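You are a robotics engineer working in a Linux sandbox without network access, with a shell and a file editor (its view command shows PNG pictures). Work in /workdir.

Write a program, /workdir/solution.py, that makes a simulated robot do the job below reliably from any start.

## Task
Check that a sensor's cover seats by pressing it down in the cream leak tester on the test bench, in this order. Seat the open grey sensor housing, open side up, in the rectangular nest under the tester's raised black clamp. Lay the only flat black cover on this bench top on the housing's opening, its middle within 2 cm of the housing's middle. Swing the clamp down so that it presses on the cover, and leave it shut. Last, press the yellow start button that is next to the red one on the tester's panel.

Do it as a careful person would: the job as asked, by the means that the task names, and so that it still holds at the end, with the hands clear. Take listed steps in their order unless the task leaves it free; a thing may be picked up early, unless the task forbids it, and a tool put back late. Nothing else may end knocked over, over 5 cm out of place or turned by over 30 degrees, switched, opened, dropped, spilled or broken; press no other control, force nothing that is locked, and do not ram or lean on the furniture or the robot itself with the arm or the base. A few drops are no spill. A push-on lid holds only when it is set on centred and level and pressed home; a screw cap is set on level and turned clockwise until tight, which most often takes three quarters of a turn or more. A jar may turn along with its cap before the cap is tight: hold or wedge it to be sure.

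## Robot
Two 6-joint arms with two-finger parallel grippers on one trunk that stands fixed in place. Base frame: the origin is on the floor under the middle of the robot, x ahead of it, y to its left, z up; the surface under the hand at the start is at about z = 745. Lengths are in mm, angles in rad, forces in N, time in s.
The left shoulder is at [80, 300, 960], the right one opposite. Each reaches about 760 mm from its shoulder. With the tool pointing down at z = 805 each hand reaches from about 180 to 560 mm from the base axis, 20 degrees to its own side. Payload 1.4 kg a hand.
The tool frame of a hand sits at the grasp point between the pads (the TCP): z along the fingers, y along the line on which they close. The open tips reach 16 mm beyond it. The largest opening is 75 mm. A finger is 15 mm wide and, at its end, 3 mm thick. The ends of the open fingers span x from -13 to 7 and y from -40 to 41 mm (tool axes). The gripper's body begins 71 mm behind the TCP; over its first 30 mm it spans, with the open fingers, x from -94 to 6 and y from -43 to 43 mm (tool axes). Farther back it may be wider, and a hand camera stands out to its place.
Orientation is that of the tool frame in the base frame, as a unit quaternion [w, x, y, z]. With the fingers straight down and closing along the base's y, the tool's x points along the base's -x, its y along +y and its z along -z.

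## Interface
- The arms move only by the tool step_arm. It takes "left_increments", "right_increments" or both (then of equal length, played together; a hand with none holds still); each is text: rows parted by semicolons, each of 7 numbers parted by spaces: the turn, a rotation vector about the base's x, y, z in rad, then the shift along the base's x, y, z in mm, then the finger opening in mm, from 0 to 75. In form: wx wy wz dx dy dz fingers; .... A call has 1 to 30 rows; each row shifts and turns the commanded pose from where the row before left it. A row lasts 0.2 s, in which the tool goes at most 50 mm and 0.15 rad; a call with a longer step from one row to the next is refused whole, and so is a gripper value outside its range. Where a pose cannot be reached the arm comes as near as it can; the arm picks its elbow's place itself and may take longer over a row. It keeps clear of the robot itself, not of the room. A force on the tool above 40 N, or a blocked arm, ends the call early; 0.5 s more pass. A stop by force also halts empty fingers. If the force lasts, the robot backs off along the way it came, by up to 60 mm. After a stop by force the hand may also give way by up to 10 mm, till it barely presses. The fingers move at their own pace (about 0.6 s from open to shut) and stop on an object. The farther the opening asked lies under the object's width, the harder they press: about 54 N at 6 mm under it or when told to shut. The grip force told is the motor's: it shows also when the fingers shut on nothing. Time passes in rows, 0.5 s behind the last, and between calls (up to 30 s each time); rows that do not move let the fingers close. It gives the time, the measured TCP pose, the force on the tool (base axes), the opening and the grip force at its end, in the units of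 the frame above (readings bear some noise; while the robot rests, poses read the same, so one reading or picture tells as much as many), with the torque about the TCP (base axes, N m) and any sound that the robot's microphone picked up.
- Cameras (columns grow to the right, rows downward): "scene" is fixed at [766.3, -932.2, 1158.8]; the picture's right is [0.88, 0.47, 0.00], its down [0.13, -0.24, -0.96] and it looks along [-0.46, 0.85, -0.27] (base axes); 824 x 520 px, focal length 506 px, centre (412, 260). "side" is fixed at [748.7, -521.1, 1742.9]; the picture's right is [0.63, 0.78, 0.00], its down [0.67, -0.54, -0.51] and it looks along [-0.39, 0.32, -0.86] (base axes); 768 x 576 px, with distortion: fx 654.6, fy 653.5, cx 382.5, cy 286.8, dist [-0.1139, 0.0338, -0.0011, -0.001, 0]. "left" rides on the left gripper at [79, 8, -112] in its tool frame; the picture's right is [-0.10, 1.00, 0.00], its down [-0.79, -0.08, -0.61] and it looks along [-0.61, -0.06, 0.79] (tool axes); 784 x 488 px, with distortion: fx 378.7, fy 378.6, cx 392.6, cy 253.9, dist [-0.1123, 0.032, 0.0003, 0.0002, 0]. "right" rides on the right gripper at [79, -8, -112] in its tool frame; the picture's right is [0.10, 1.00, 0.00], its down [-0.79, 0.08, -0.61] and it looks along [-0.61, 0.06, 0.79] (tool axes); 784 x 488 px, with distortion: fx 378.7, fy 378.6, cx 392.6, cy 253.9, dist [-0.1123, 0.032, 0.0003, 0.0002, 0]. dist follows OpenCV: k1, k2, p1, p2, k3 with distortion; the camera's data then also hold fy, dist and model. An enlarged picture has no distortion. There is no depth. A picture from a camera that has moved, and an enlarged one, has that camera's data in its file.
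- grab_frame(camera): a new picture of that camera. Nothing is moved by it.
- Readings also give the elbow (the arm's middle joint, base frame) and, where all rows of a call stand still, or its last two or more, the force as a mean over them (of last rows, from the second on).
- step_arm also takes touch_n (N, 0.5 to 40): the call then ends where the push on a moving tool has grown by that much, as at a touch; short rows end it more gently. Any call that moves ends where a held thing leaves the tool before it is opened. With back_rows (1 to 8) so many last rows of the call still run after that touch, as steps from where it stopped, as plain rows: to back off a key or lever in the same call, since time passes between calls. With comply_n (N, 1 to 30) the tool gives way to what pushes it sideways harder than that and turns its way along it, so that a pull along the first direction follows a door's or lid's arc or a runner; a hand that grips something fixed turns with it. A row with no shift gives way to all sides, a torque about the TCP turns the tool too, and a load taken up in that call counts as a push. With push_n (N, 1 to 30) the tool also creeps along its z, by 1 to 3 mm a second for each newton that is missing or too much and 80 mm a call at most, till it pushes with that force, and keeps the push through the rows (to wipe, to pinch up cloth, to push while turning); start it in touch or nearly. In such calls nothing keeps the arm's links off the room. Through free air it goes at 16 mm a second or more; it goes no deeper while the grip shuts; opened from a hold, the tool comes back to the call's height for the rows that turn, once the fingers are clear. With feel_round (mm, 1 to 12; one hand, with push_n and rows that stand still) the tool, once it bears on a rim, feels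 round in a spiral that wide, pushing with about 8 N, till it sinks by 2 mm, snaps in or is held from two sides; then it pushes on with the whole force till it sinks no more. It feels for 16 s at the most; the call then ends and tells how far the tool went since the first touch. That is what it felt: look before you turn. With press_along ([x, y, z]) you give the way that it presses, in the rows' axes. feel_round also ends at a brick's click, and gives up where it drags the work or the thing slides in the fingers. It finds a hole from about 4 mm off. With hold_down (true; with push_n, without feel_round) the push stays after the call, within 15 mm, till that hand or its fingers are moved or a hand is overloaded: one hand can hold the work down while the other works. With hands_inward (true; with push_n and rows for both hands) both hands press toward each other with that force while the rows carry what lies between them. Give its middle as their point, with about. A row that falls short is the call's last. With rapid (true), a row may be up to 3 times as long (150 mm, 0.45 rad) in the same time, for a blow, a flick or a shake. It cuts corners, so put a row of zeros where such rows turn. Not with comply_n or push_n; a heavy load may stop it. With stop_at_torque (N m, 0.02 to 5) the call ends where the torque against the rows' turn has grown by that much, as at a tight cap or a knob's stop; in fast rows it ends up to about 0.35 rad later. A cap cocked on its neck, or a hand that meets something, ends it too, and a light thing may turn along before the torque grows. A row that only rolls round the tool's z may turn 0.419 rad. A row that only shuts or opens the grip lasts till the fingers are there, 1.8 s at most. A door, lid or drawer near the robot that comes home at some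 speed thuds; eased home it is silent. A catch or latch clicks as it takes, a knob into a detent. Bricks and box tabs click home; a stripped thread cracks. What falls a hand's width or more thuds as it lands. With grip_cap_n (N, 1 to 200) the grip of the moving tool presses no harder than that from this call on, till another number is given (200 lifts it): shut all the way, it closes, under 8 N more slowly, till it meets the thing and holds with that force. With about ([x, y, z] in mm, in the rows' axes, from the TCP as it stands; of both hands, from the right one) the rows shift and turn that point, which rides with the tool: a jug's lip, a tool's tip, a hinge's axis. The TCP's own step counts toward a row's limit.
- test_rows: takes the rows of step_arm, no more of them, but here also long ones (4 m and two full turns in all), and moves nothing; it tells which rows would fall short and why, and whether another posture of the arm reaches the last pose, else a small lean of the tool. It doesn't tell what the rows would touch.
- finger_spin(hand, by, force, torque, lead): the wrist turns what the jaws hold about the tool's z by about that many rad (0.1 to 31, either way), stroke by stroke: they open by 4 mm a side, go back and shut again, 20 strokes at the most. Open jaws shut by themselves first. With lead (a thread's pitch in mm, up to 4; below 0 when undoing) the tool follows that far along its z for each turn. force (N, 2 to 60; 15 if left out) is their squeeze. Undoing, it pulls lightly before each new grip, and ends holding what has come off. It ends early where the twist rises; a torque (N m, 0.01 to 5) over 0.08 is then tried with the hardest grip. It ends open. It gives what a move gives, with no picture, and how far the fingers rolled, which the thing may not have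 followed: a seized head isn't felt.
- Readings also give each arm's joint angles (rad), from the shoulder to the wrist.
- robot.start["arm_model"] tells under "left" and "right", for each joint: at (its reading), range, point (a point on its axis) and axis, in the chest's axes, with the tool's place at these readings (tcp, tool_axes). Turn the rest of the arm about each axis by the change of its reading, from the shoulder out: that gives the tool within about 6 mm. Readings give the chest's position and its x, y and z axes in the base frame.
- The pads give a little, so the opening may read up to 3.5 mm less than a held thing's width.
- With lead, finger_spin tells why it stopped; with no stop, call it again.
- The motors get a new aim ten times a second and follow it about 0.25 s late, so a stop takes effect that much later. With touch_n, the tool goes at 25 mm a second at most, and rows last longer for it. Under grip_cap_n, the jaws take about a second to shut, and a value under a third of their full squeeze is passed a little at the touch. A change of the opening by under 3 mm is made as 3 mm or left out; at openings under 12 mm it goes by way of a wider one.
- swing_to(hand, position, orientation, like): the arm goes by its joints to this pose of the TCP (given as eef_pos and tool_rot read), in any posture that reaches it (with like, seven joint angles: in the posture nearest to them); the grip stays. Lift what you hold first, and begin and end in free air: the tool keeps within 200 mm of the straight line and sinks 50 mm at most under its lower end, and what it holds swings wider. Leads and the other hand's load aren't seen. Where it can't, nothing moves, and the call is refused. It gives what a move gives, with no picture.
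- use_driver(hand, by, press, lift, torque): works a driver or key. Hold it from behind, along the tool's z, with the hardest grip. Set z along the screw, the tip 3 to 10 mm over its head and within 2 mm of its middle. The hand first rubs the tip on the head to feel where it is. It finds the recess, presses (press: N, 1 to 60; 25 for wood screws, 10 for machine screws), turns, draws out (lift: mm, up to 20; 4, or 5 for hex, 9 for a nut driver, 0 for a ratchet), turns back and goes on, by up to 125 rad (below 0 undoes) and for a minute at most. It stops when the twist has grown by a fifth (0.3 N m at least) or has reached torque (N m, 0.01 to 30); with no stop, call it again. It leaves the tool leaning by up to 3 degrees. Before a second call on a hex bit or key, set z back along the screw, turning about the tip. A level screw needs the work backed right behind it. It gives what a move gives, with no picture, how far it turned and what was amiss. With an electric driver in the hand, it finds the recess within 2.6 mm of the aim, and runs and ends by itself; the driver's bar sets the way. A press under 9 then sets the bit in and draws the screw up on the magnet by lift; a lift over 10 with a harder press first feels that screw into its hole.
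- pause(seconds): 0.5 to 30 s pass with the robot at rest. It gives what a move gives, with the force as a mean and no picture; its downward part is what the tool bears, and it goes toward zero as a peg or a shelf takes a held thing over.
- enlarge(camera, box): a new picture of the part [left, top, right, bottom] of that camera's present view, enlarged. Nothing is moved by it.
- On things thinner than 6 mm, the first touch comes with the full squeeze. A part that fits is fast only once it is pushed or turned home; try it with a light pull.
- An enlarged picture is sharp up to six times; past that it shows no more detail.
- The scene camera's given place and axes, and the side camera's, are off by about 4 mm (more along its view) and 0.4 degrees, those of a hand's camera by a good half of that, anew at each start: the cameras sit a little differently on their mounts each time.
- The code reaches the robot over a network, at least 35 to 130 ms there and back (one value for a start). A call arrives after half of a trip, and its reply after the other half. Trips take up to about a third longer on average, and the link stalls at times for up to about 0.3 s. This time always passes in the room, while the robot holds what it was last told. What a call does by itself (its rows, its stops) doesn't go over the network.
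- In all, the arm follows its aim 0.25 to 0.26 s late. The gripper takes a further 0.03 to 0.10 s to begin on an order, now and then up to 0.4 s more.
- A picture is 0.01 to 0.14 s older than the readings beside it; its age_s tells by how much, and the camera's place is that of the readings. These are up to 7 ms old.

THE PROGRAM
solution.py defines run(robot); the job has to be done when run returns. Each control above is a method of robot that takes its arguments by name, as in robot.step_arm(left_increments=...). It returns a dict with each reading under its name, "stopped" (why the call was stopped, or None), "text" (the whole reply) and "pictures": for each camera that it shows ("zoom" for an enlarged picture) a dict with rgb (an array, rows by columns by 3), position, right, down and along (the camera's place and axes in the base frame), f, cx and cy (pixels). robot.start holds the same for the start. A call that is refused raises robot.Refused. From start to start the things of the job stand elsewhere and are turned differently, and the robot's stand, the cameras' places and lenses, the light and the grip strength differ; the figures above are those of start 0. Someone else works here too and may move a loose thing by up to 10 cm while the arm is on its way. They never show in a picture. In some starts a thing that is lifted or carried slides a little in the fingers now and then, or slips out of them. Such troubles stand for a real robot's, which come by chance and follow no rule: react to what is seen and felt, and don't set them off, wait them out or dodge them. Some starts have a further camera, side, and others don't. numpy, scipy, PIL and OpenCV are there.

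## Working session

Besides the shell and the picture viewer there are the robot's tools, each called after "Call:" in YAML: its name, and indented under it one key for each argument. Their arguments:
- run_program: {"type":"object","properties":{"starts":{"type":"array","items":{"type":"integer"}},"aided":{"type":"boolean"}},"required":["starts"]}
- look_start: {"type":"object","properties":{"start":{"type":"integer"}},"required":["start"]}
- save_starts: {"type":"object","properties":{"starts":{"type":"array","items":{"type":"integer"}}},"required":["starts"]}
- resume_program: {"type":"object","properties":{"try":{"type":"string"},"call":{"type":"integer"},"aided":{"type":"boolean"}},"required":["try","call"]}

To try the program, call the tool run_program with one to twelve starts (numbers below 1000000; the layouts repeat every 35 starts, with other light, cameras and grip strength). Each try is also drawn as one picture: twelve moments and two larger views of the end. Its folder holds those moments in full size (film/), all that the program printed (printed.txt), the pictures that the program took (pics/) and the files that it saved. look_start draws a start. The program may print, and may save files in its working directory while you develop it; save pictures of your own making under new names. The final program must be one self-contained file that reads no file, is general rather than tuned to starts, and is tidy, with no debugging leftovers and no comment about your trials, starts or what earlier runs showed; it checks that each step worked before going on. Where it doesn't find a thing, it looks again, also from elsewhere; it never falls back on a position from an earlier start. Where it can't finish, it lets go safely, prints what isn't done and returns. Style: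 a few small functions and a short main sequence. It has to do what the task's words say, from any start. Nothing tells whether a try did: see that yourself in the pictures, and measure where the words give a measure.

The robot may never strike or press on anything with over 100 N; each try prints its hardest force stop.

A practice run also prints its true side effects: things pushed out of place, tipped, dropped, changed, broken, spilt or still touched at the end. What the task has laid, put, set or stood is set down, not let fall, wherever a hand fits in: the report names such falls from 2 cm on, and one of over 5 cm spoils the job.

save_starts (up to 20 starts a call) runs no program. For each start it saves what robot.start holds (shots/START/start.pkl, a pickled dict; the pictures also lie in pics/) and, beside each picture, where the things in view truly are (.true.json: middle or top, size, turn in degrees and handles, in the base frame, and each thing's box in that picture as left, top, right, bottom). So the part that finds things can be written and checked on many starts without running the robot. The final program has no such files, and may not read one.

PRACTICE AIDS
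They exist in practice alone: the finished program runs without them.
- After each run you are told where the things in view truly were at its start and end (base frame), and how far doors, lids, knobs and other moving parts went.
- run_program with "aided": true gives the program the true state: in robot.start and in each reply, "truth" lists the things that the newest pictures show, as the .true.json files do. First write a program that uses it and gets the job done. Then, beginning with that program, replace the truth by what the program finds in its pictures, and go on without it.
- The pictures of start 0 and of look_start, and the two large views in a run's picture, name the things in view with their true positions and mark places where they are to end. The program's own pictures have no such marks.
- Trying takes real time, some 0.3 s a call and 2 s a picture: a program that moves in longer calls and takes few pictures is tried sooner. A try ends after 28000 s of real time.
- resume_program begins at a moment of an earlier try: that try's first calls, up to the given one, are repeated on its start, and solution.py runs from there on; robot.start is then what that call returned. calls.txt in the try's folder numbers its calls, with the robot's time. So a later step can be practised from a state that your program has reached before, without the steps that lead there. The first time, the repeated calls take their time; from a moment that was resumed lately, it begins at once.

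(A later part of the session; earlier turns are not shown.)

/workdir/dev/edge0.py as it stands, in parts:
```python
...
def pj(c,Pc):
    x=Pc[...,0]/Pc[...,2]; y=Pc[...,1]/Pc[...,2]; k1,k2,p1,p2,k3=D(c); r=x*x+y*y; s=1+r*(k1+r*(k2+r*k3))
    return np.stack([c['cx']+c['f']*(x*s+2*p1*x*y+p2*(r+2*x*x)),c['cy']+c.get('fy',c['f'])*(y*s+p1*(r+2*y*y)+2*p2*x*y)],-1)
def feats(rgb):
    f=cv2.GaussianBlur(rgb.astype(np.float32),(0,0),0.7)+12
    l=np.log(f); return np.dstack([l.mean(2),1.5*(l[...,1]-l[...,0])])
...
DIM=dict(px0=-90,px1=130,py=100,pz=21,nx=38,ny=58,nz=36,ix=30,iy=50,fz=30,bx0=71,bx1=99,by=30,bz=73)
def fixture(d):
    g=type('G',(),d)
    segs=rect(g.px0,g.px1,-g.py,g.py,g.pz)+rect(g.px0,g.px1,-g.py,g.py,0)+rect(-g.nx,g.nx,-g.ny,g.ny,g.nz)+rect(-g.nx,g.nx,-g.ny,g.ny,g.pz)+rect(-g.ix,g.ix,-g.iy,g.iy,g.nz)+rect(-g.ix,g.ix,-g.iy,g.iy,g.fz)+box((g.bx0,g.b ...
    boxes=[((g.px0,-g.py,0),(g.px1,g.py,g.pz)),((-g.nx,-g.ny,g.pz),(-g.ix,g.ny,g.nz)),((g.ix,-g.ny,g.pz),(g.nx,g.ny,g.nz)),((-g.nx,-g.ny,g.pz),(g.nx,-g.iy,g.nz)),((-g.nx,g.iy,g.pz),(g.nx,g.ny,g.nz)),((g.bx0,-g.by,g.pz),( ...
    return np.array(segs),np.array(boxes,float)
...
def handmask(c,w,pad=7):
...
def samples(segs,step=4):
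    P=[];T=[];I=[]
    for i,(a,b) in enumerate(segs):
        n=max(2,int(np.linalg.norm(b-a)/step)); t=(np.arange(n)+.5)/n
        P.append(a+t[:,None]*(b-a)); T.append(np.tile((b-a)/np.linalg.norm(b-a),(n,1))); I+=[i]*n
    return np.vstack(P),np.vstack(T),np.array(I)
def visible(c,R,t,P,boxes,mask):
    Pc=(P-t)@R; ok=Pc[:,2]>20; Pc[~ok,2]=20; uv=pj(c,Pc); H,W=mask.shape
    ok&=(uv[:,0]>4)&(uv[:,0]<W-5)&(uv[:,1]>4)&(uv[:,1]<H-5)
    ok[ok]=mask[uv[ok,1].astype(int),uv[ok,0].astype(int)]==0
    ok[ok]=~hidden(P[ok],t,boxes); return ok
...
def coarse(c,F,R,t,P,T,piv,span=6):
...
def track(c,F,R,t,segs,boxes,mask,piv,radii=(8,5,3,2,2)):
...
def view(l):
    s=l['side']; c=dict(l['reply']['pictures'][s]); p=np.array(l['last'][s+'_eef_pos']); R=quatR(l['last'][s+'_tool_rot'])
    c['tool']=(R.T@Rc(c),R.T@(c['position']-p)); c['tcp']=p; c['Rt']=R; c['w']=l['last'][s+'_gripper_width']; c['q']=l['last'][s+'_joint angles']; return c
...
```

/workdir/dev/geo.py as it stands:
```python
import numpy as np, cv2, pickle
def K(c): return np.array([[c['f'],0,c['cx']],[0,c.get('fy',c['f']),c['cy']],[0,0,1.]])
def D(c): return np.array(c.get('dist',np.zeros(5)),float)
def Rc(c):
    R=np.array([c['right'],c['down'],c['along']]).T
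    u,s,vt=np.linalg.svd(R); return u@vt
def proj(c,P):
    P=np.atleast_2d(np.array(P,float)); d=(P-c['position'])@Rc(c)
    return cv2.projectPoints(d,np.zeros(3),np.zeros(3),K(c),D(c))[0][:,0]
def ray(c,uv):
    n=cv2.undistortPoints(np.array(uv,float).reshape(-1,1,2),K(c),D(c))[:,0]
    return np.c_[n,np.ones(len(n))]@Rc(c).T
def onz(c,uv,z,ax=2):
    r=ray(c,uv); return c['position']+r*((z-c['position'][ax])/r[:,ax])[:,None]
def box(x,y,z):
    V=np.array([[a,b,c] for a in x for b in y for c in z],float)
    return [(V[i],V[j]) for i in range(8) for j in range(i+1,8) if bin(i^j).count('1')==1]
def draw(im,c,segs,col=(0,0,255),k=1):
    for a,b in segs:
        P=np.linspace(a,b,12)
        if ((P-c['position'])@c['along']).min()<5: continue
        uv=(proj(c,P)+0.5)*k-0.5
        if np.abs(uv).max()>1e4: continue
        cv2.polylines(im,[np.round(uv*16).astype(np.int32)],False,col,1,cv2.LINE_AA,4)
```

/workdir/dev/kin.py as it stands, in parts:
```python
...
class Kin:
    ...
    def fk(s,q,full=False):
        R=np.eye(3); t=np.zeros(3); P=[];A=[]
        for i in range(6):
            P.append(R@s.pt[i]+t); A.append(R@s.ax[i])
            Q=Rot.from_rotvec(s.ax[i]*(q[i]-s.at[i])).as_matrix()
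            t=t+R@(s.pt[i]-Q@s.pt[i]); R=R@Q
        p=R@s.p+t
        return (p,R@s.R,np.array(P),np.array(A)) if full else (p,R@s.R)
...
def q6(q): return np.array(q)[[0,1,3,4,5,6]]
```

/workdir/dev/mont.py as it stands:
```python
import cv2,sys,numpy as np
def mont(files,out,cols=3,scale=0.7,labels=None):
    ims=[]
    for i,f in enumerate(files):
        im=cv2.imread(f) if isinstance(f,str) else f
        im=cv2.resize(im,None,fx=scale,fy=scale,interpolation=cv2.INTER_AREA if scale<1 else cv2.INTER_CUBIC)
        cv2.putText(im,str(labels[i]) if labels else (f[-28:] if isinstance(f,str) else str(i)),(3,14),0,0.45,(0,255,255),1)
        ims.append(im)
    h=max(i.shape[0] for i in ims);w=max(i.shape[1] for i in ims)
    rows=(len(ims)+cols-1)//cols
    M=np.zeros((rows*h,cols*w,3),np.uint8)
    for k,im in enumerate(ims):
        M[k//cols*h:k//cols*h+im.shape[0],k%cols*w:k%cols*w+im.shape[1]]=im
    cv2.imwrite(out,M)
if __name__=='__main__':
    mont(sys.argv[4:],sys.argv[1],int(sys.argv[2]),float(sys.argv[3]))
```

```bash
cd /workdir; sed 's/ w .* stop/ stop/' runs/007_start13/printed.txt | head -34
python3 - <<'E'
import pickle,sys,cv2
sys.path.insert(0,'dev')
from mont import mont
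L=pickle.load(open('runs/007_start13/log.pkl','rb'))
L=[l for l in L if l['cam']=='right']+[l for l in L if l['cam']=='scene' and l['tag'] in('in','30','-12')][:4]
ims=[l['reply']['pictures'][l['cam']]['rgb'][:,:,::-1].copy() for l in L]
mont(ims[:12],'dev/m1.png',3,0.72,[l['tag']+l['cam'] for l in L])
E
```

```text
pre t 2.3 p [ 497.8 -102.   962.4] eul [  0.1 -44.9   0.1] F [-5.4, -4.8, -2.0] stop None []
above t 4.0 p [634.3 -99.2 970.7] eul [ -0.  -44.5  -0.2] F [-5.8, -1.1, -1.5] stop None []
in t 5.5 p [638.2 -98.5 936.7] eul [ -0.2 -45.4  -0. ] F [5.6, 2.6, 3.4] stop None []
   clamp 85.0 btn -0.0 []
80 t 7.0 p [ 626.4 -100.7  929.4] eul [ -0.5 -45.8   0.2] F [9.5, 4.0, -0.1] stop None []
   clamp 84.9 btn -0.0 []
70 t 8.5 p [ 611.3 -101.9  931.5] eul [ -1.1 -46.9   0.9] F [3.7, -0.8, 0.0] stop None []
   clamp 79.4 btn -0.0 []
60 t 10.0 p [ 593.2 -102.   927.4] eul [ -1.1 -46.8   0.7] F [7.2, 2.4, 1.4] stop None []
   clamp 69.2 btn -0.0 []
back t 11.9 p [606.7 -98.8 935.4] eul [ -0.1 -45.   -0.1] F [-11.6, -5.2, -3.5] stop None []
   clamp 69.1 btn -0.0 []
60 t 16.6 p [ 591.5 -101.3  924. ] eul [ -0.9 -46.2   0.6] F [7.2, 1.8, 0.7] stop None []
   clamp 66.9 btn -0.0 []
50 t 18.1 p [ 576.  -101.6  916.6] eul [ -0.8 -46.3   0.5] F [7.1, 2.3, 0.6] stop None []
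   clamp 57.5 btn -0.0 []
40 t 19.6 p [ 563.2 -101.6  907.7] eul [ -0.7 -46.3   0.6] F [5.1, 2.2, 1.6] stop None []
   clamp 49.2 btn -0.0 []
30 t 21.1 p [ 552.1 -101.3  895. ] eul [ -0.5 -46.    0.2] F [5.9, 2.2, 1.2] stop None []
   clamp 39.6 btn -0.0 []
back t 22.8 p [ 557.  -101.6  908.8] eul [ -0.1 -44.9  -0.3] F [-5.9, -3.1, -1.1] stop None []
   clamp 39.5 btn -0.0 []
30 t 27.1 p [ 551.8 -101.3  893.9] eul [ -0.4 -45.7   0.3] F [4.8, 1.6, 1.4] stop None []
   clamp 38.9 btn -0.0 []
20 t 28.6 p [ 544.4 -100.4  881.1] eul [ -0.4 -45.9   0.4] F [3.8, 1.0, 1.5] stop None []
   clamp 29.8 btn -0.0 []
10 t 30.2 p [ 539.9 -100.5  871. ] eul [ -0.6 -46.2   0.5] F [2.6, 0.2, 1.5] stop None []
   clamp 22.9 btn -0.0 []
5 t 31.4 p [ 538.5 -100.6  867. ] eul [ -0.9 -46.5   0.9] F [2.0, -0.1, 2.5] stop None []
   clamp 20.6 btn -0.0 []
0 t 32.5 p [ 537.8 -100.1  860.8] eul [ -0.7 -46.7   0.8] F [0.4, -0.3, 3.4] stop None []
   clamp 16.7 btn -0.0 []
-4 t 33.5 p [ 536.8 -100.5  854.3] eul [ -0.7 -46.5   0.7] F [0.1, -0.5, 3.1] stop None []
   clamp 12.0 btn -0.0 []
```

View /workdir/dev/m1.png

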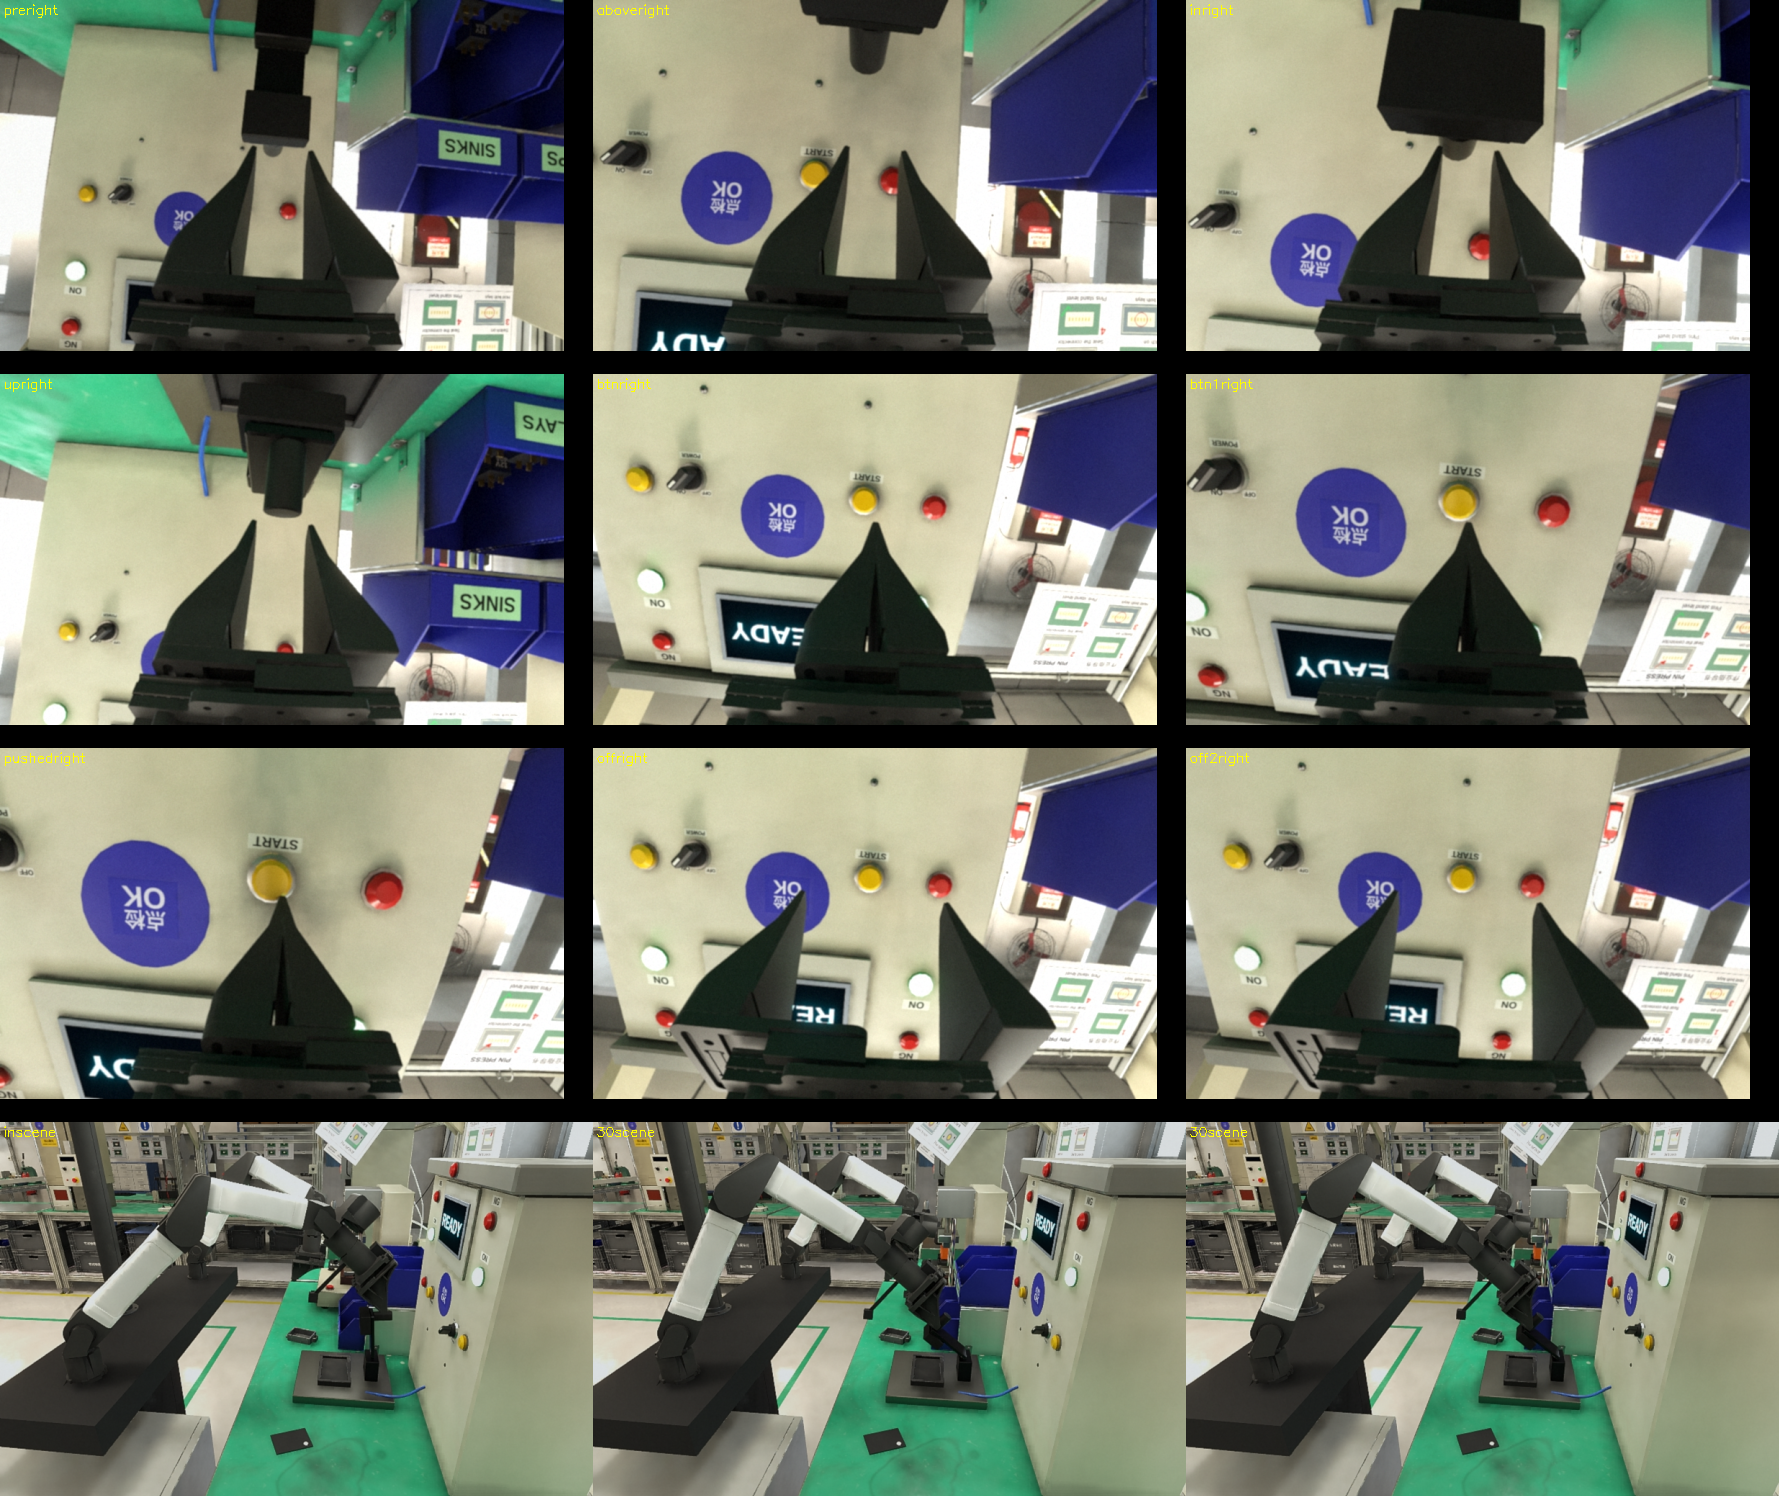

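```bash
cd /workdir; sed -i 's/^DIM=.*/DIM=dict(px0=-90,px1=130,py=100,pz=20,nx=38,ny=58.8,nz=35.8,ix=29.9,iy=50.9,fz=30,bx0=72.4,bx1=101,by=29.8,bz=71.2)/; s/rect(g.px0,g.px1,-g.py,g.py,0)/rect(g.px0,g.px1,-g.py,g.py,1.5)/' dev/edge0.py
cat > dev/panel.py <<'E'
from edge0 import *
import json,glob
np.set_printoptions(precision=1,suppress=True,linewidth=150)
from mont import mont
ims=[]
for s,cam in [(4,'scene'),(7,'scene'),(10,'scene'),(3,'side'),(13,'scene'),(2,'scene')]:
    st=pickle.load(open(f'shots/{s}/start.pkl','rb')); c=st['pictures'][cam]
    N=[t for t in json.load(open(f'shots/{s}/pics/000_{cam}.true.json'))['things'] if 'nest' in t['name']][0]['top']
    f=c['rgb'].astype(float); r,g,b=f[...,0],f[...,1],f[...,2]
    for name,m,x in (('red',(r>1.9*g)&(r>70),180),('yel',(b<0.45*g)&(r>g)&(g>0.55*r)&(r>70),180),('blue',(b>1.6*g)&(b>60),190)):
        n,lab,stt,cen=cv2.connectedComponentsWithStats(m.astype(np.uint8))
        for i in range(1,n):
            if stt[i,4]<20: continue
            P=onz(c,[cen[i]],N[0]+x,0)[0]-[N[0],N[1],745]
            if -320<P[1]<70 and 150<P[2]<480: print(s,name,P,stt[i,4])
    # rectified front view
    Y,Z=np.meshgrid(np.arange(450,-350,-1.),np.arange(520,-20,-1.)); P=np.stack([np.full_like(Y,N[0]+190),Y+N[1],Z+745],-1)
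    uv=pj(c,(P-c['position'])@Rc(c)).astype(np.float32); ims.append(cv2.remap(c['rgb'][:,:,::-1],uv[...,0],uv[...,1],1))
mont(ims[:2],'dev/m1.png',2,1)
E
python3 dev/panel.py
```

```text
4 red [180.   53.7 438.4] 45
4 red [ 180.  -232.7  436.3] 67
4 red [180.   56.6 257.1] 43
4 yel [180.   -6.9 253.6] 53
4 yel [ 180. -227.  255.] 65
4 blue [190.  -80.6 276.5] 555
7 red [ 180.  -237.1  428.3] 76
7 red [180.   38.5 250.9] 131
7 yel [ 180.  -230.9  251.1] 71
7 yel [180.  -29.  249.7] 127
7 blue [ 190.  -106.3  274.4] 1010
7 blue [190.   53.7 173.3] 1043
10 red [ 180.  -250.4  435.4] 214
10 red [180.   31.4 259.7] 139
10 yel [ 180.  -243.3  256.9] 216
10 blue [ 190.  -125.2  276.5] 848
3 red [ 180.  -233.8  440.8] 92
3 red [ 180.  -125.7  477.8] 139
3 red [180.   42.  440.3] 151
3 red [180.   42.6 265.7] 115
3 yel [ 180.  -227.6  265.7] 65
3 yel [180.  -26.4 260.5] 118
3 blue [ 190.  -106.3  280.5] 711
13 red [180.   30.7 431.8] 71
13 red [ 180.  -251.9  431.4] 252
13 red [180.   30.1 253.2] 63
13 yel [180.  -26.6 249.3] 107
13 yel [ 180.  -247.5  253.7] 193
13 blue [190.  -94.7 271.7] 698
2 red [180.   49.5 263.6] 78
2 yel [ 180.  -219.6  264.4] 71
2 yel [180.  -15.6 259.1] 92
2 blue [190.  -92.5 277. ] 576
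```

View /workdir/dev/m1.png

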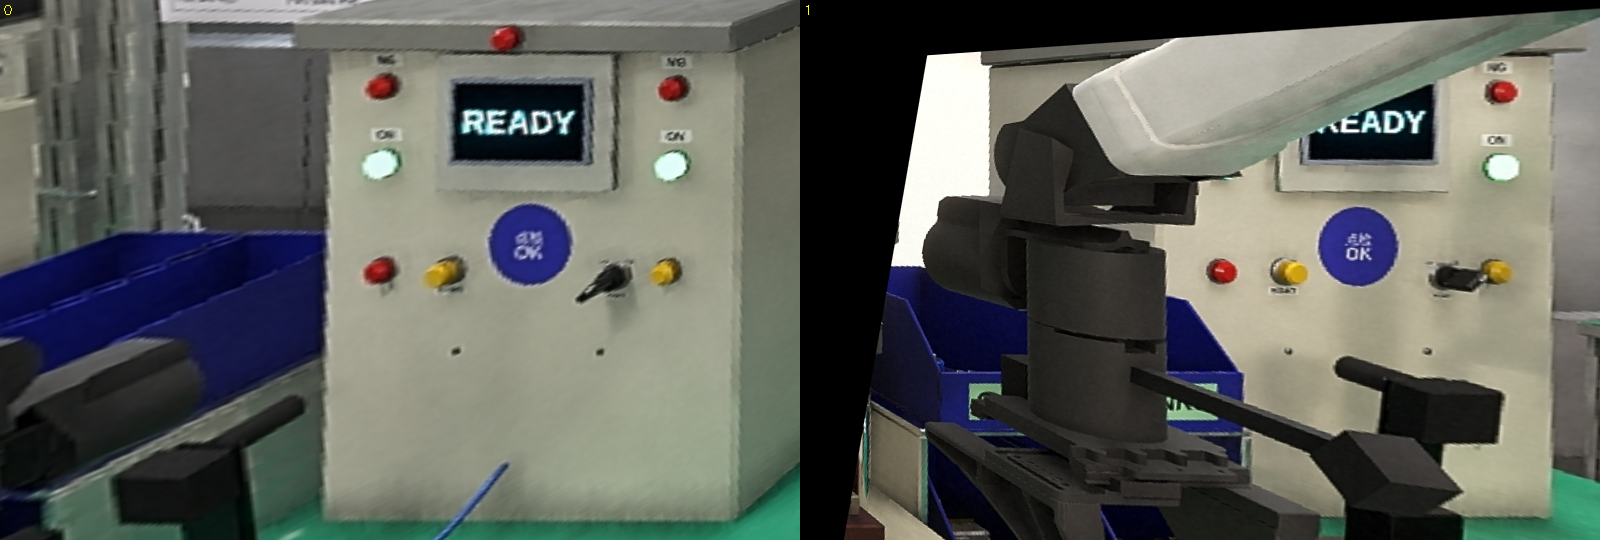

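```bash
cd /workdir; cat > dev/jfit.py <<'E'
from edge0 import *
from kin import *
from scipy.optimize import least_squares
import warnings; warnings.simplefilter('ignore')
np.set_printoptions(precision=1,suppress=True,linewidth=170)
segs,boxes=fixture(DIM)
def fitview(c,N):
    F=feats(c['rgb']); mask=handmask(c,c['w']); R,t=Rc(c),c['position']-N; piv=c['tcp']-N
    P,T,I=samples(segs,8); ok=visible(c,R,t,P,boxes,mask)
    R1,t1=coarse(c,F,R,t,P[ok],T[ok],piv); R1,t1,info=track(c,F,R1,t1,segs,boxes,mask,piv,(8,5,3,3,2,2,2))
    return R1,t1+N,(info['good']&(abs(info['e'])<1)).mean()
def blobs(c):
    f=c['rgb'].astype(float); r,g,b=f[...,0],f[...,1],f[...,2]; out={}
    for name,m in (('red',(r>1.9*g)&(r>70)),('yel',(b<0.45*g)&(r>g)&(g>0.55*r)&(r>70))):
        n,lab,stt,cen=cv2.connectedComponentsWithStats(m.astype(np.uint8)); out[name]=[(cen[i],stt[i,4]) for i in range(1,n) if stt[i,4]>60 and .75<stt[i,2]/stt[i,3]<1.33 and stt[i,4]>.7*stt[i,2]*stt[i,3]]
    return out
PAN={'yel':[(181,-35,250),(181,-240,250)],'red':[(181,30,250),(181,30,430),(181,-245,430)]}
for run,s in (('006_start8',8),('006_start0',0),('004_start4',4),('007_start13',13)):
    import json
    N=np.array([t for t in json.load(open(f'shots/{s}/pics/000_scene.true.json'))['things'] if 'nest' in t['name']][0]['top'])-[0,0,30]
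    st=pickle.load(open(f'shots/{s}/start.pkl','rb')); k=Kin(st['arm_model']['right'])
    L=[l for l in pickle.load(open(f'runs/{run}/log.pkl','rb')) if l.get('cam')=='right']
    V=[]
    for l in L:
        c=view(l); v=dict(c=c,tag=l['tag'],q=q6(c['q']))
        if c['along'][2]<-0.4:
            R,t,q=fitview(c,N)
            if q>.7: v['pose']=R,t
        pts=[]
        for name,bl in blobs(c).items():
            for cen,a in bl:
                for P in PAN[name]:
                    d=(np.array(P)+N-c['position'])@Rc(c)
                    if d[2]>50 and np.linalg.norm(pj(c,d)-cen)<40: pts.append((np.array(P)+N,cen))
        v['pts']=pts; V.append(v)
    def cam(x,v):
        c=v['c']; p0,R0=k.fk(v['q']); p1,R1=k.fk(v['q']+np.radians(x[:6])); Q=R1@R0.T
        p=c['tcp']+p1-p0; R=Q@c['Rt']
        return R@Rot.from_rotvec(np.radians(x[6:9])).as_matrix()@c['tool'][0], p+R@(c['tool'][1]+x[9:12]),p
    def res(x,show=False):
        r=list(x/np.array([3]*6+[.25]*3+[1.5]*3))
        for v in V:
            R,t,p=cam(x,v)
            if 'pose' in v:
                Q=v['pose'][0]@R.T; rv=np.degrees(Rot.from_matrix(Q).as_rotvec()); dp=v['pose'][1]+Q@(p-t)-p; r+=list(rv/.4)+list(dp/1.5)
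                if show and (np.abs(rv).max()>.6 or np.abs(dp).max()>2.5): print('  ',v['tag'],rv,dp)
            for P,cen in v['pts']:
                e=pj(v['c'],(P-t)@R)-cen; r+=list(e/4)
                if show: print('  ',v['tag'],'pt',P-N,e,'tcp shift',p-v['c']['tcp'])
        return np.array(r)
    o=least_squares(res,np.zeros(12),loss='soft_l1'); print(run,o.x,'rms',o.fun.std().round(2),sum('pose' in v for v in V)); res(o.x,True)
E
python3 dev/jfit.py
```

```text
006_start8 [ 0.5 -0.5  1.4 -1.7  0.9 -0.7  0.1 -0.1 -0.1 -2.8  1.4 -2.2] rms 0.81 30
   0 [-0.2 -0.1 -0.1] [-1.2  3.3  3.7]
   0 pt [181.  30. 250.] [1.6 1.9] tcp shift [ 2.1  0.8 -3.8]
   1 [-0.3  0.1 -0.4] [-1.1  5.   4.9]
   2 [-0.6 -0.3 -0.4] [-0.1  6.1  1.7]
   3 [-0.6  0.1 -0.2] [-0.5  3.2  2.3]
   10 [ 0.4 -0.2  0.3] [-0.3 -3.5 -0.1]
006_start0 [-0.7  0.9 -1.6  1.9 -1.6 -1.8  0.2  0.1  0.   1.1 -0.3  0.6] rms 0.72 29
   0 [-0.5  0.2 -0.4] [2.9 3.6 0.1]
   2 [-0.1 -0.1  0.1] [ 1.3 -1.9 -3.3]
   10 [0.3 0.1 0.1] [ 1.9 -2.6 -0.2]
   19 [ 0.1 -0.2  0.2] [0.6 3.1 1. ]
   26 pt [ 181. -240.  250.] [ 5.3 -2.5] tcp shift [-0.3 -2.   0.5]
   28 pt [ 181. -240.  250.] [-2.1  0.6] tcp shift [-0.6 -1.5  0.6]
004_start4 [-0.6  1.2 -1.8  2.4 -0.8  3.8 -0.1 -0.   0.   2.5 -0.3 -1. ] rms 0.7 7
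   B [-0.1 -0.1 -0.2] [-0.5 -4.4  2.4]
   H pt [181.  30. 250.] [ 0.7 -2.1] tcp shift [-1.3  0.1 -1.5]
   H pt [181. -35. 250.] [ 0.3 -0.8] tcp shift [-1.3  0.1 -1.5]
   I pt [181.  30. 250.] [ 5.3 -3.2] tcp shift [ 1.8 -0.1 -4.4]
   I pt [181.  30. 430.] [3.5 1.7] tcp shift [ 1.8 -0.1 -4.4]
   I pt [ 181. -240.  250.] [ 4.4 -4.8] tcp shift [ 1.8 -0.1 -4.4]
   I pt [181. -35. 250.] [ 3.8 -2.8] tcp shift [ 1.8 -0.1 -4.4]
007_start13 [ 1.2 -2.3  4.  -5.3  2.  -1.7  0.  -0.1  0.   0.2 -0.3 -0.7] rms 0.55 0
   pre pt [181.  30. 250.] [0.2 1.2] tcp shift [-1.4  2.6  5.2]
   pre pt [ 181. -240.  250.] [-1.  -0.4] tcp shift [-1.4  2.6  5.2]
   in pt [181.  30. 250.] [ 1.3 -2.4] tcp shift [ 2.6  7.2 10.3]
   up pt [ 181. -240.  250.] [ 0.4 -1.1] tcp shift [-2.4  2.6  7.4]
   btn pt [181.  30. 250.] [3.9 2. ] tcp shift [-6.9  2.6 10.8]
   btn pt [ 181. -240.  250.] [2.5 1.5] tcp shift [-6.9  2.6 10.8]
   btn pt [181. -35. 250.] [2.3 1.1] tcp shift [-6.9  2.6 10.8]
   btn1 pt [181.  30. 250.] [3.2 0.8] tcp shift [-5.1  4.9 12.8]
   btn1 pt [181. -35. 250.] [-1.8 -1.1] tcp shift [-5.1  4.9 12.8]
   pushed pt [181.  30. 250.] [4.4 0.1] tcp shift [-3.5  6.1 13.8]
   pushed pt [181. -35. 250.] [-5.1 -2.5] tcp shift [-3.5  6.1 13.8]
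   off pt [181.  30. 250.] [-0.8  0.5] tcp shift [-6.9  2.6 10.8]
   off pt [181.  30. 430.] [-1.2  0.4] tcp shift [-6.9  2.6 10.8]
   off pt [ 181. -240.  250.] [-1.2  0.8] tcp shift [-6.9  2.6 10.8]
   off pt [181. -35. 250.] [-2.3 -0.5] tcp shift [-6.9  2.6 10.8]
   off2 pt [181.  30. 250.] [-0.8  0.8] tcp shift [-6.9  2.6 10.8]
   off2 pt [181.  30. 430.] [-1.2  0.6] tcp shift [-6.9  2.6 10.8]
   off2 pt [ 181. -240.  250.] [-1.1  1. ] tcp shift [-6.9  2.6 10.8]
   off2 pt [181. -35. 250.] [-2.1 -0.1] tcp shift [-6.9  2.6 10.8]
```

```bash
cd /workdir && ls -la . dev runs && cat dev/explib.py dev/kin.py dev/geo.py dev/mont.py
```

```text
.:
total 32
drwxr-xr-x  7 agent agent 4096 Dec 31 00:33 .
drwxr-xr-x 22 root  root  4096 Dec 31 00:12 ..
drwxr-xr-x  2 agent agent 4096 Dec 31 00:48 dev
drwxr-xr-x  2 agent agent 4096 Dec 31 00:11 pics
drwxr-xr-x  9 agent agent 4096 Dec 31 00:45 runs
drwxr-xr-x 42 agent agent 4096 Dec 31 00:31 shots
-rw-r--r--  1 agent agent 3822 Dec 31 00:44 solution.py
drwxr-xr-x  3 agent agent 4096 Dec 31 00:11 start0

dev:
total 12696
drwxr-xr-x 2 agent agent    4096 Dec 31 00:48 .
drwxr-xr-x 7 agent agent    4096 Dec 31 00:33 ..
-rw-r--r-- 1 agent agent 1777933 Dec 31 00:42 006_start0.png
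-rw-r--r-- 1 agent agent 2261551 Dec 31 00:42 006_start8.png
-rw-r--r-- 1 agent agent    1979 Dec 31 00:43 ba.py
-rw-r--r-- 1 agent agent    4463 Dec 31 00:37 dims.py
-rw-r--r-- 1 agent agent    7120 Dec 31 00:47 edge0.py
-rw-r--r-- 1 agent agent    1895 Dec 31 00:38 explib.py
-rw-r--r-- 1 agent agent 2010753 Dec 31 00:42 fits.pkl
-rw-r--r-- 1 agent agent    1160 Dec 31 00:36 geo.py
-rw-r--r-- 1 agent agent    2922 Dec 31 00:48 jfit.py
-rw-r--r-- 1 agent agent    1275 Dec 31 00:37 kin.py
-rw-r--r-- 1 agent agent  911255 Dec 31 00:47 m1.png
-rw-r--r-- 1 agent agent 3349576 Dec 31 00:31 m2.png
-rw-r--r-- 1 agent agent 2618008 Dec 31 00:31 m3.png
-rw-r--r-- 1 agent agent     801 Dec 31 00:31 mont.py
-rw-r--r-- 1 agent agent    1175 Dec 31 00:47 panel.py
-rw-r--r-- 1 agent agent     709 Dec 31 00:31 summ.py

runs:
total 36
drwxr-xr-x 9 agent agent 4096 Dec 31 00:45 .
drwxr-xr-x 7 agent agent 4096 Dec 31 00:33 ..
drwxr-xr-x 3 agent agent 4096 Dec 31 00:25 002_start1
drwxr-xr-x 4 agent agent 4096 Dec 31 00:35 004_start4
drwxr-xr-x 4 agent agent 4096 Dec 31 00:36 005_start5
drwxr-xr-x 4 agent agent 4096 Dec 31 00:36 005_start8
drwxr-xr-x 4 agent agent 4096 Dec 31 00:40 006_start0
drwxr-xr-x 4 agent agent 4096 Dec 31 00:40 006_start8
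drwxr-xr-x 4 agent agent 4096 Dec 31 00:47 007_start13
import numpy as np, pickle, time
from scipy.spatial.transform import Rotation as Rot
LOG=[]
def quatR(q): return Rot.from_quat([q[1],q[2],q[3],q[0]]).as_matrix()
def toolR(yaw=0,pitch=0,roll=0):
    # yaw about z, pitch>0: fingers lean forward
    return (Rot.from_euler('z',yaw,degrees=True)*Rot.from_euler('y',-pitch,degrees=True)*Rot.from_euler('x',roll,degrees=True)).as_matrix()@np.diag([-1.,1,-1])
class A:
    def __init__(s,robot,side):
        s.r=robot; s.side=side; s.last=robot.start; s.w=75; s.cp,s.cR=s.pose()
    def pose(s): return np.array(s.last[s.side+'_eef_pos']),quatR(s.last[s.side+'_tool_rot'])
    def rows(s,rows,tag='',**kw):
        txt='; '.join(' '.join('%.4f'%v for v in r) for r in rows)
        s.last=s.r.step_arm(**{s.side+'_increments':txt},**kw)
        s.show(tag); return s.last
    def show(s,tag):
        l=s.last;p,R=s.pose()
        print(tag,'t',l['clock'],'p',p,'eul',np.round(Rot.from_matrix(R@np.diag([-1.,1,-1])).as_euler('ZYX',degrees=True),1),'F',l[s.side+'_ft_force'],'w',l[s.side+'_gripper_width'],l[s.side+'_grasp_force'],'q',l[s.side+'_joint angles'],'stop',l['stopped'],list(l.get('pictures',{})))
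    def go(s,p,R=None,w=None,v=30,tag='',**kw):
        p0,R0=s.cp,s.cR
        if R is None: R=R0
        s.cp,s.cR=np.array(p,float),R
        if w is not None: s.w=w
        rv=Rot.from_matrix(R@R0.T).as_rotvec(); d=np.array(p)-p0
        n=int(max(1,np.ceil(np.linalg.norm(d)/v),np.ceil(np.linalg.norm(rv)/0.13)))
        while n>0:
            k=min(n,30)
            s.rows([[*(rv/n),*(d/n),s.w]]*k,tag=tag,**kw); rv=rv*(1-k/n); d=d*(1-k/n); n-=k
    def snap(s,tag='',cam=None):
        r=s.r.grab_frame(camera=cam or s.side)
        LOG.append(dict(tag=tag,side=s.side,cam=cam or s.side,reply=r,cmd=(s.cp,s.cR),last={k:v for k,v in s.last.items() if k!='pictures'}))
        return r
def save(): pickle.dump(LOG,open('log.pkl','wb'))
import numpy as np, pickle
from scipy.spatial.transform import Rotation as Rot
class Kin:
    def __init__(s,m,chest=(0,0,960)):
        k=[0,1,3,4,5,6]
        s.at=np.array(m['at'])[k]; s.lim=np.array(m['range'])[k]; s.pt=np.array(m['point'])[k]+chest
        s.ax=np.array(m['axis'])[k]; s.ax/=np.linalg.norm(s.ax,axis=1)[:,None]
        s.p=np.array(m['tcp'])+chest; s.R=Rot.from_matrix(np.array(m['tool_axes']).T).as_matrix()
    def fk(s,q,full=False):
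        R=np.eye(3); t=np.zeros(3); P=[];A=[]
        for i in range(6):
            P.append(R@s.pt[i]+t); A.append(R@s.ax[i])
            Q=Rot.from_rotvec(s.ax[i]*(q[i]-s.at[i])).as_matrix()
            t=t+R@(s.pt[i]-Q@s.pt[i]); R=R@Q
        p=R@s.p+t
        return (p,R@s.R,np.array(P),np.array(A)) if full else (p,R@s.R)
    def ik(s,p,R,q):
        q=np.array(q,float)
        for _ in range(60):
            p0,R0,P,A=s.fk(q,True)
            e=np.r_[p-p0,200*Rot.from_matrix(R@R0.T).as_rotvec()]
            if np.abs(e).max()<0.02: break
            J=np.r_[np.cross(A,p0-P).T,200*A.T]
            dq=np.linalg.solve(J.T@J+25*np.eye(6),J.T@e); dq*=min(1,0.4/np.abs(dq).max())
            q=np.clip(q+dq,s.lim[:,0],s.lim[:,1])
        return q,np.abs(e).max()
def q6(q): return np.array(q)[[0,1,3,4,5,6]]
import numpy as np, cv2, pickle
def K(c): return np.array([[c['f'],0,c['cx']],[0,c.get('fy',c['f']),c['cy']],[0,0,1.]])
def D(c): return np.array(c.get('dist',np.zeros(5)),float)
def Rc(c):
    R=np.array([c['right'],c['down'],c['along']]).T
    u,s,vt=np.linalg.svd(R); return u@vt
def proj(c,P):
    P=np.atleast_2d(np.array(P,float)); d=(P-c['position'])@Rc(c)
    return cv2.projectPoints(d,np.zeros(3),np.zeros(3),K(c),D(c))[0][:,0]
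def ray(c,uv):
    n=cv2.undistortPoints(np.array(uv,float).reshape(-1,1,2),K(c),D(c))[:,0]
    return np.c_[n,np.ones(len(n))]@Rc(c).T
def onz(c,uv,z,ax=2):
    r=ray(c,uv); return c['position']+r*((z-c['position'][ax])/r[:,ax])[:,None]
def box(x,y,z):
    V=np.array([[a,b,c] for a in x for b in y for c in z],float)
    return [(V[i],V[j]) for i in range(8) for j in range(i+1,8) if bin(i^j).count('1')==1]
def draw(im,c,segs,col=(0,0,255),k=1):
    for a,b in segs:
        P=np.linspace(a,b,12)
        if ((P-c['position'])@c['along']).min()<5: continue
        uv=(proj(c,P)+0.5)*k-0.5
        if np.abs(uv).max()>1e4: continue
        cv2.polylines(im,[np.round(uv*16).astype(np.int32)],False,col,1,cv2.LINE_AA,4)
import cv2,sys,numpy as np
def mont(files,out,cols=3,scale=0.7,labels=None):
    ims=[]
    for i,f in enumerate(files):
        im=cv2.imread(f) if isinstance(f,str) else f
        im=cv2.resize(im,None,fx=scale,fy=scale,interpolation=cv2.INTER_AREA if scale<1 else cv2.INTER_CUBIC)
        cv2.putText(im,str(labels[i]) if labels else (f[-28:] if isinstance(f,str) else str(i)),(3,14),0,0.45,(0,255,255),1)
        ims.append(im)
    h=max(i.shape[0] for i in ims);w=max(i.shape[1] for i in ims)
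    rows=(len(ims)+cols-1)//cols
    M=np.zeros((rows*h,cols*w,3),np.uint8)
    for k,im in enumerate(ims):
        M[k//cols*h:k//cols*h+im.shape[0],k%cols*w:k%cols*w+im.shape[1]]=im
    cv2.imwrite(out,M)
if __name__=='__main__':
    mont(sys.argv[4:],sys.argv[1],int(sys.argv[2]),float(sys.argv[3]))
```

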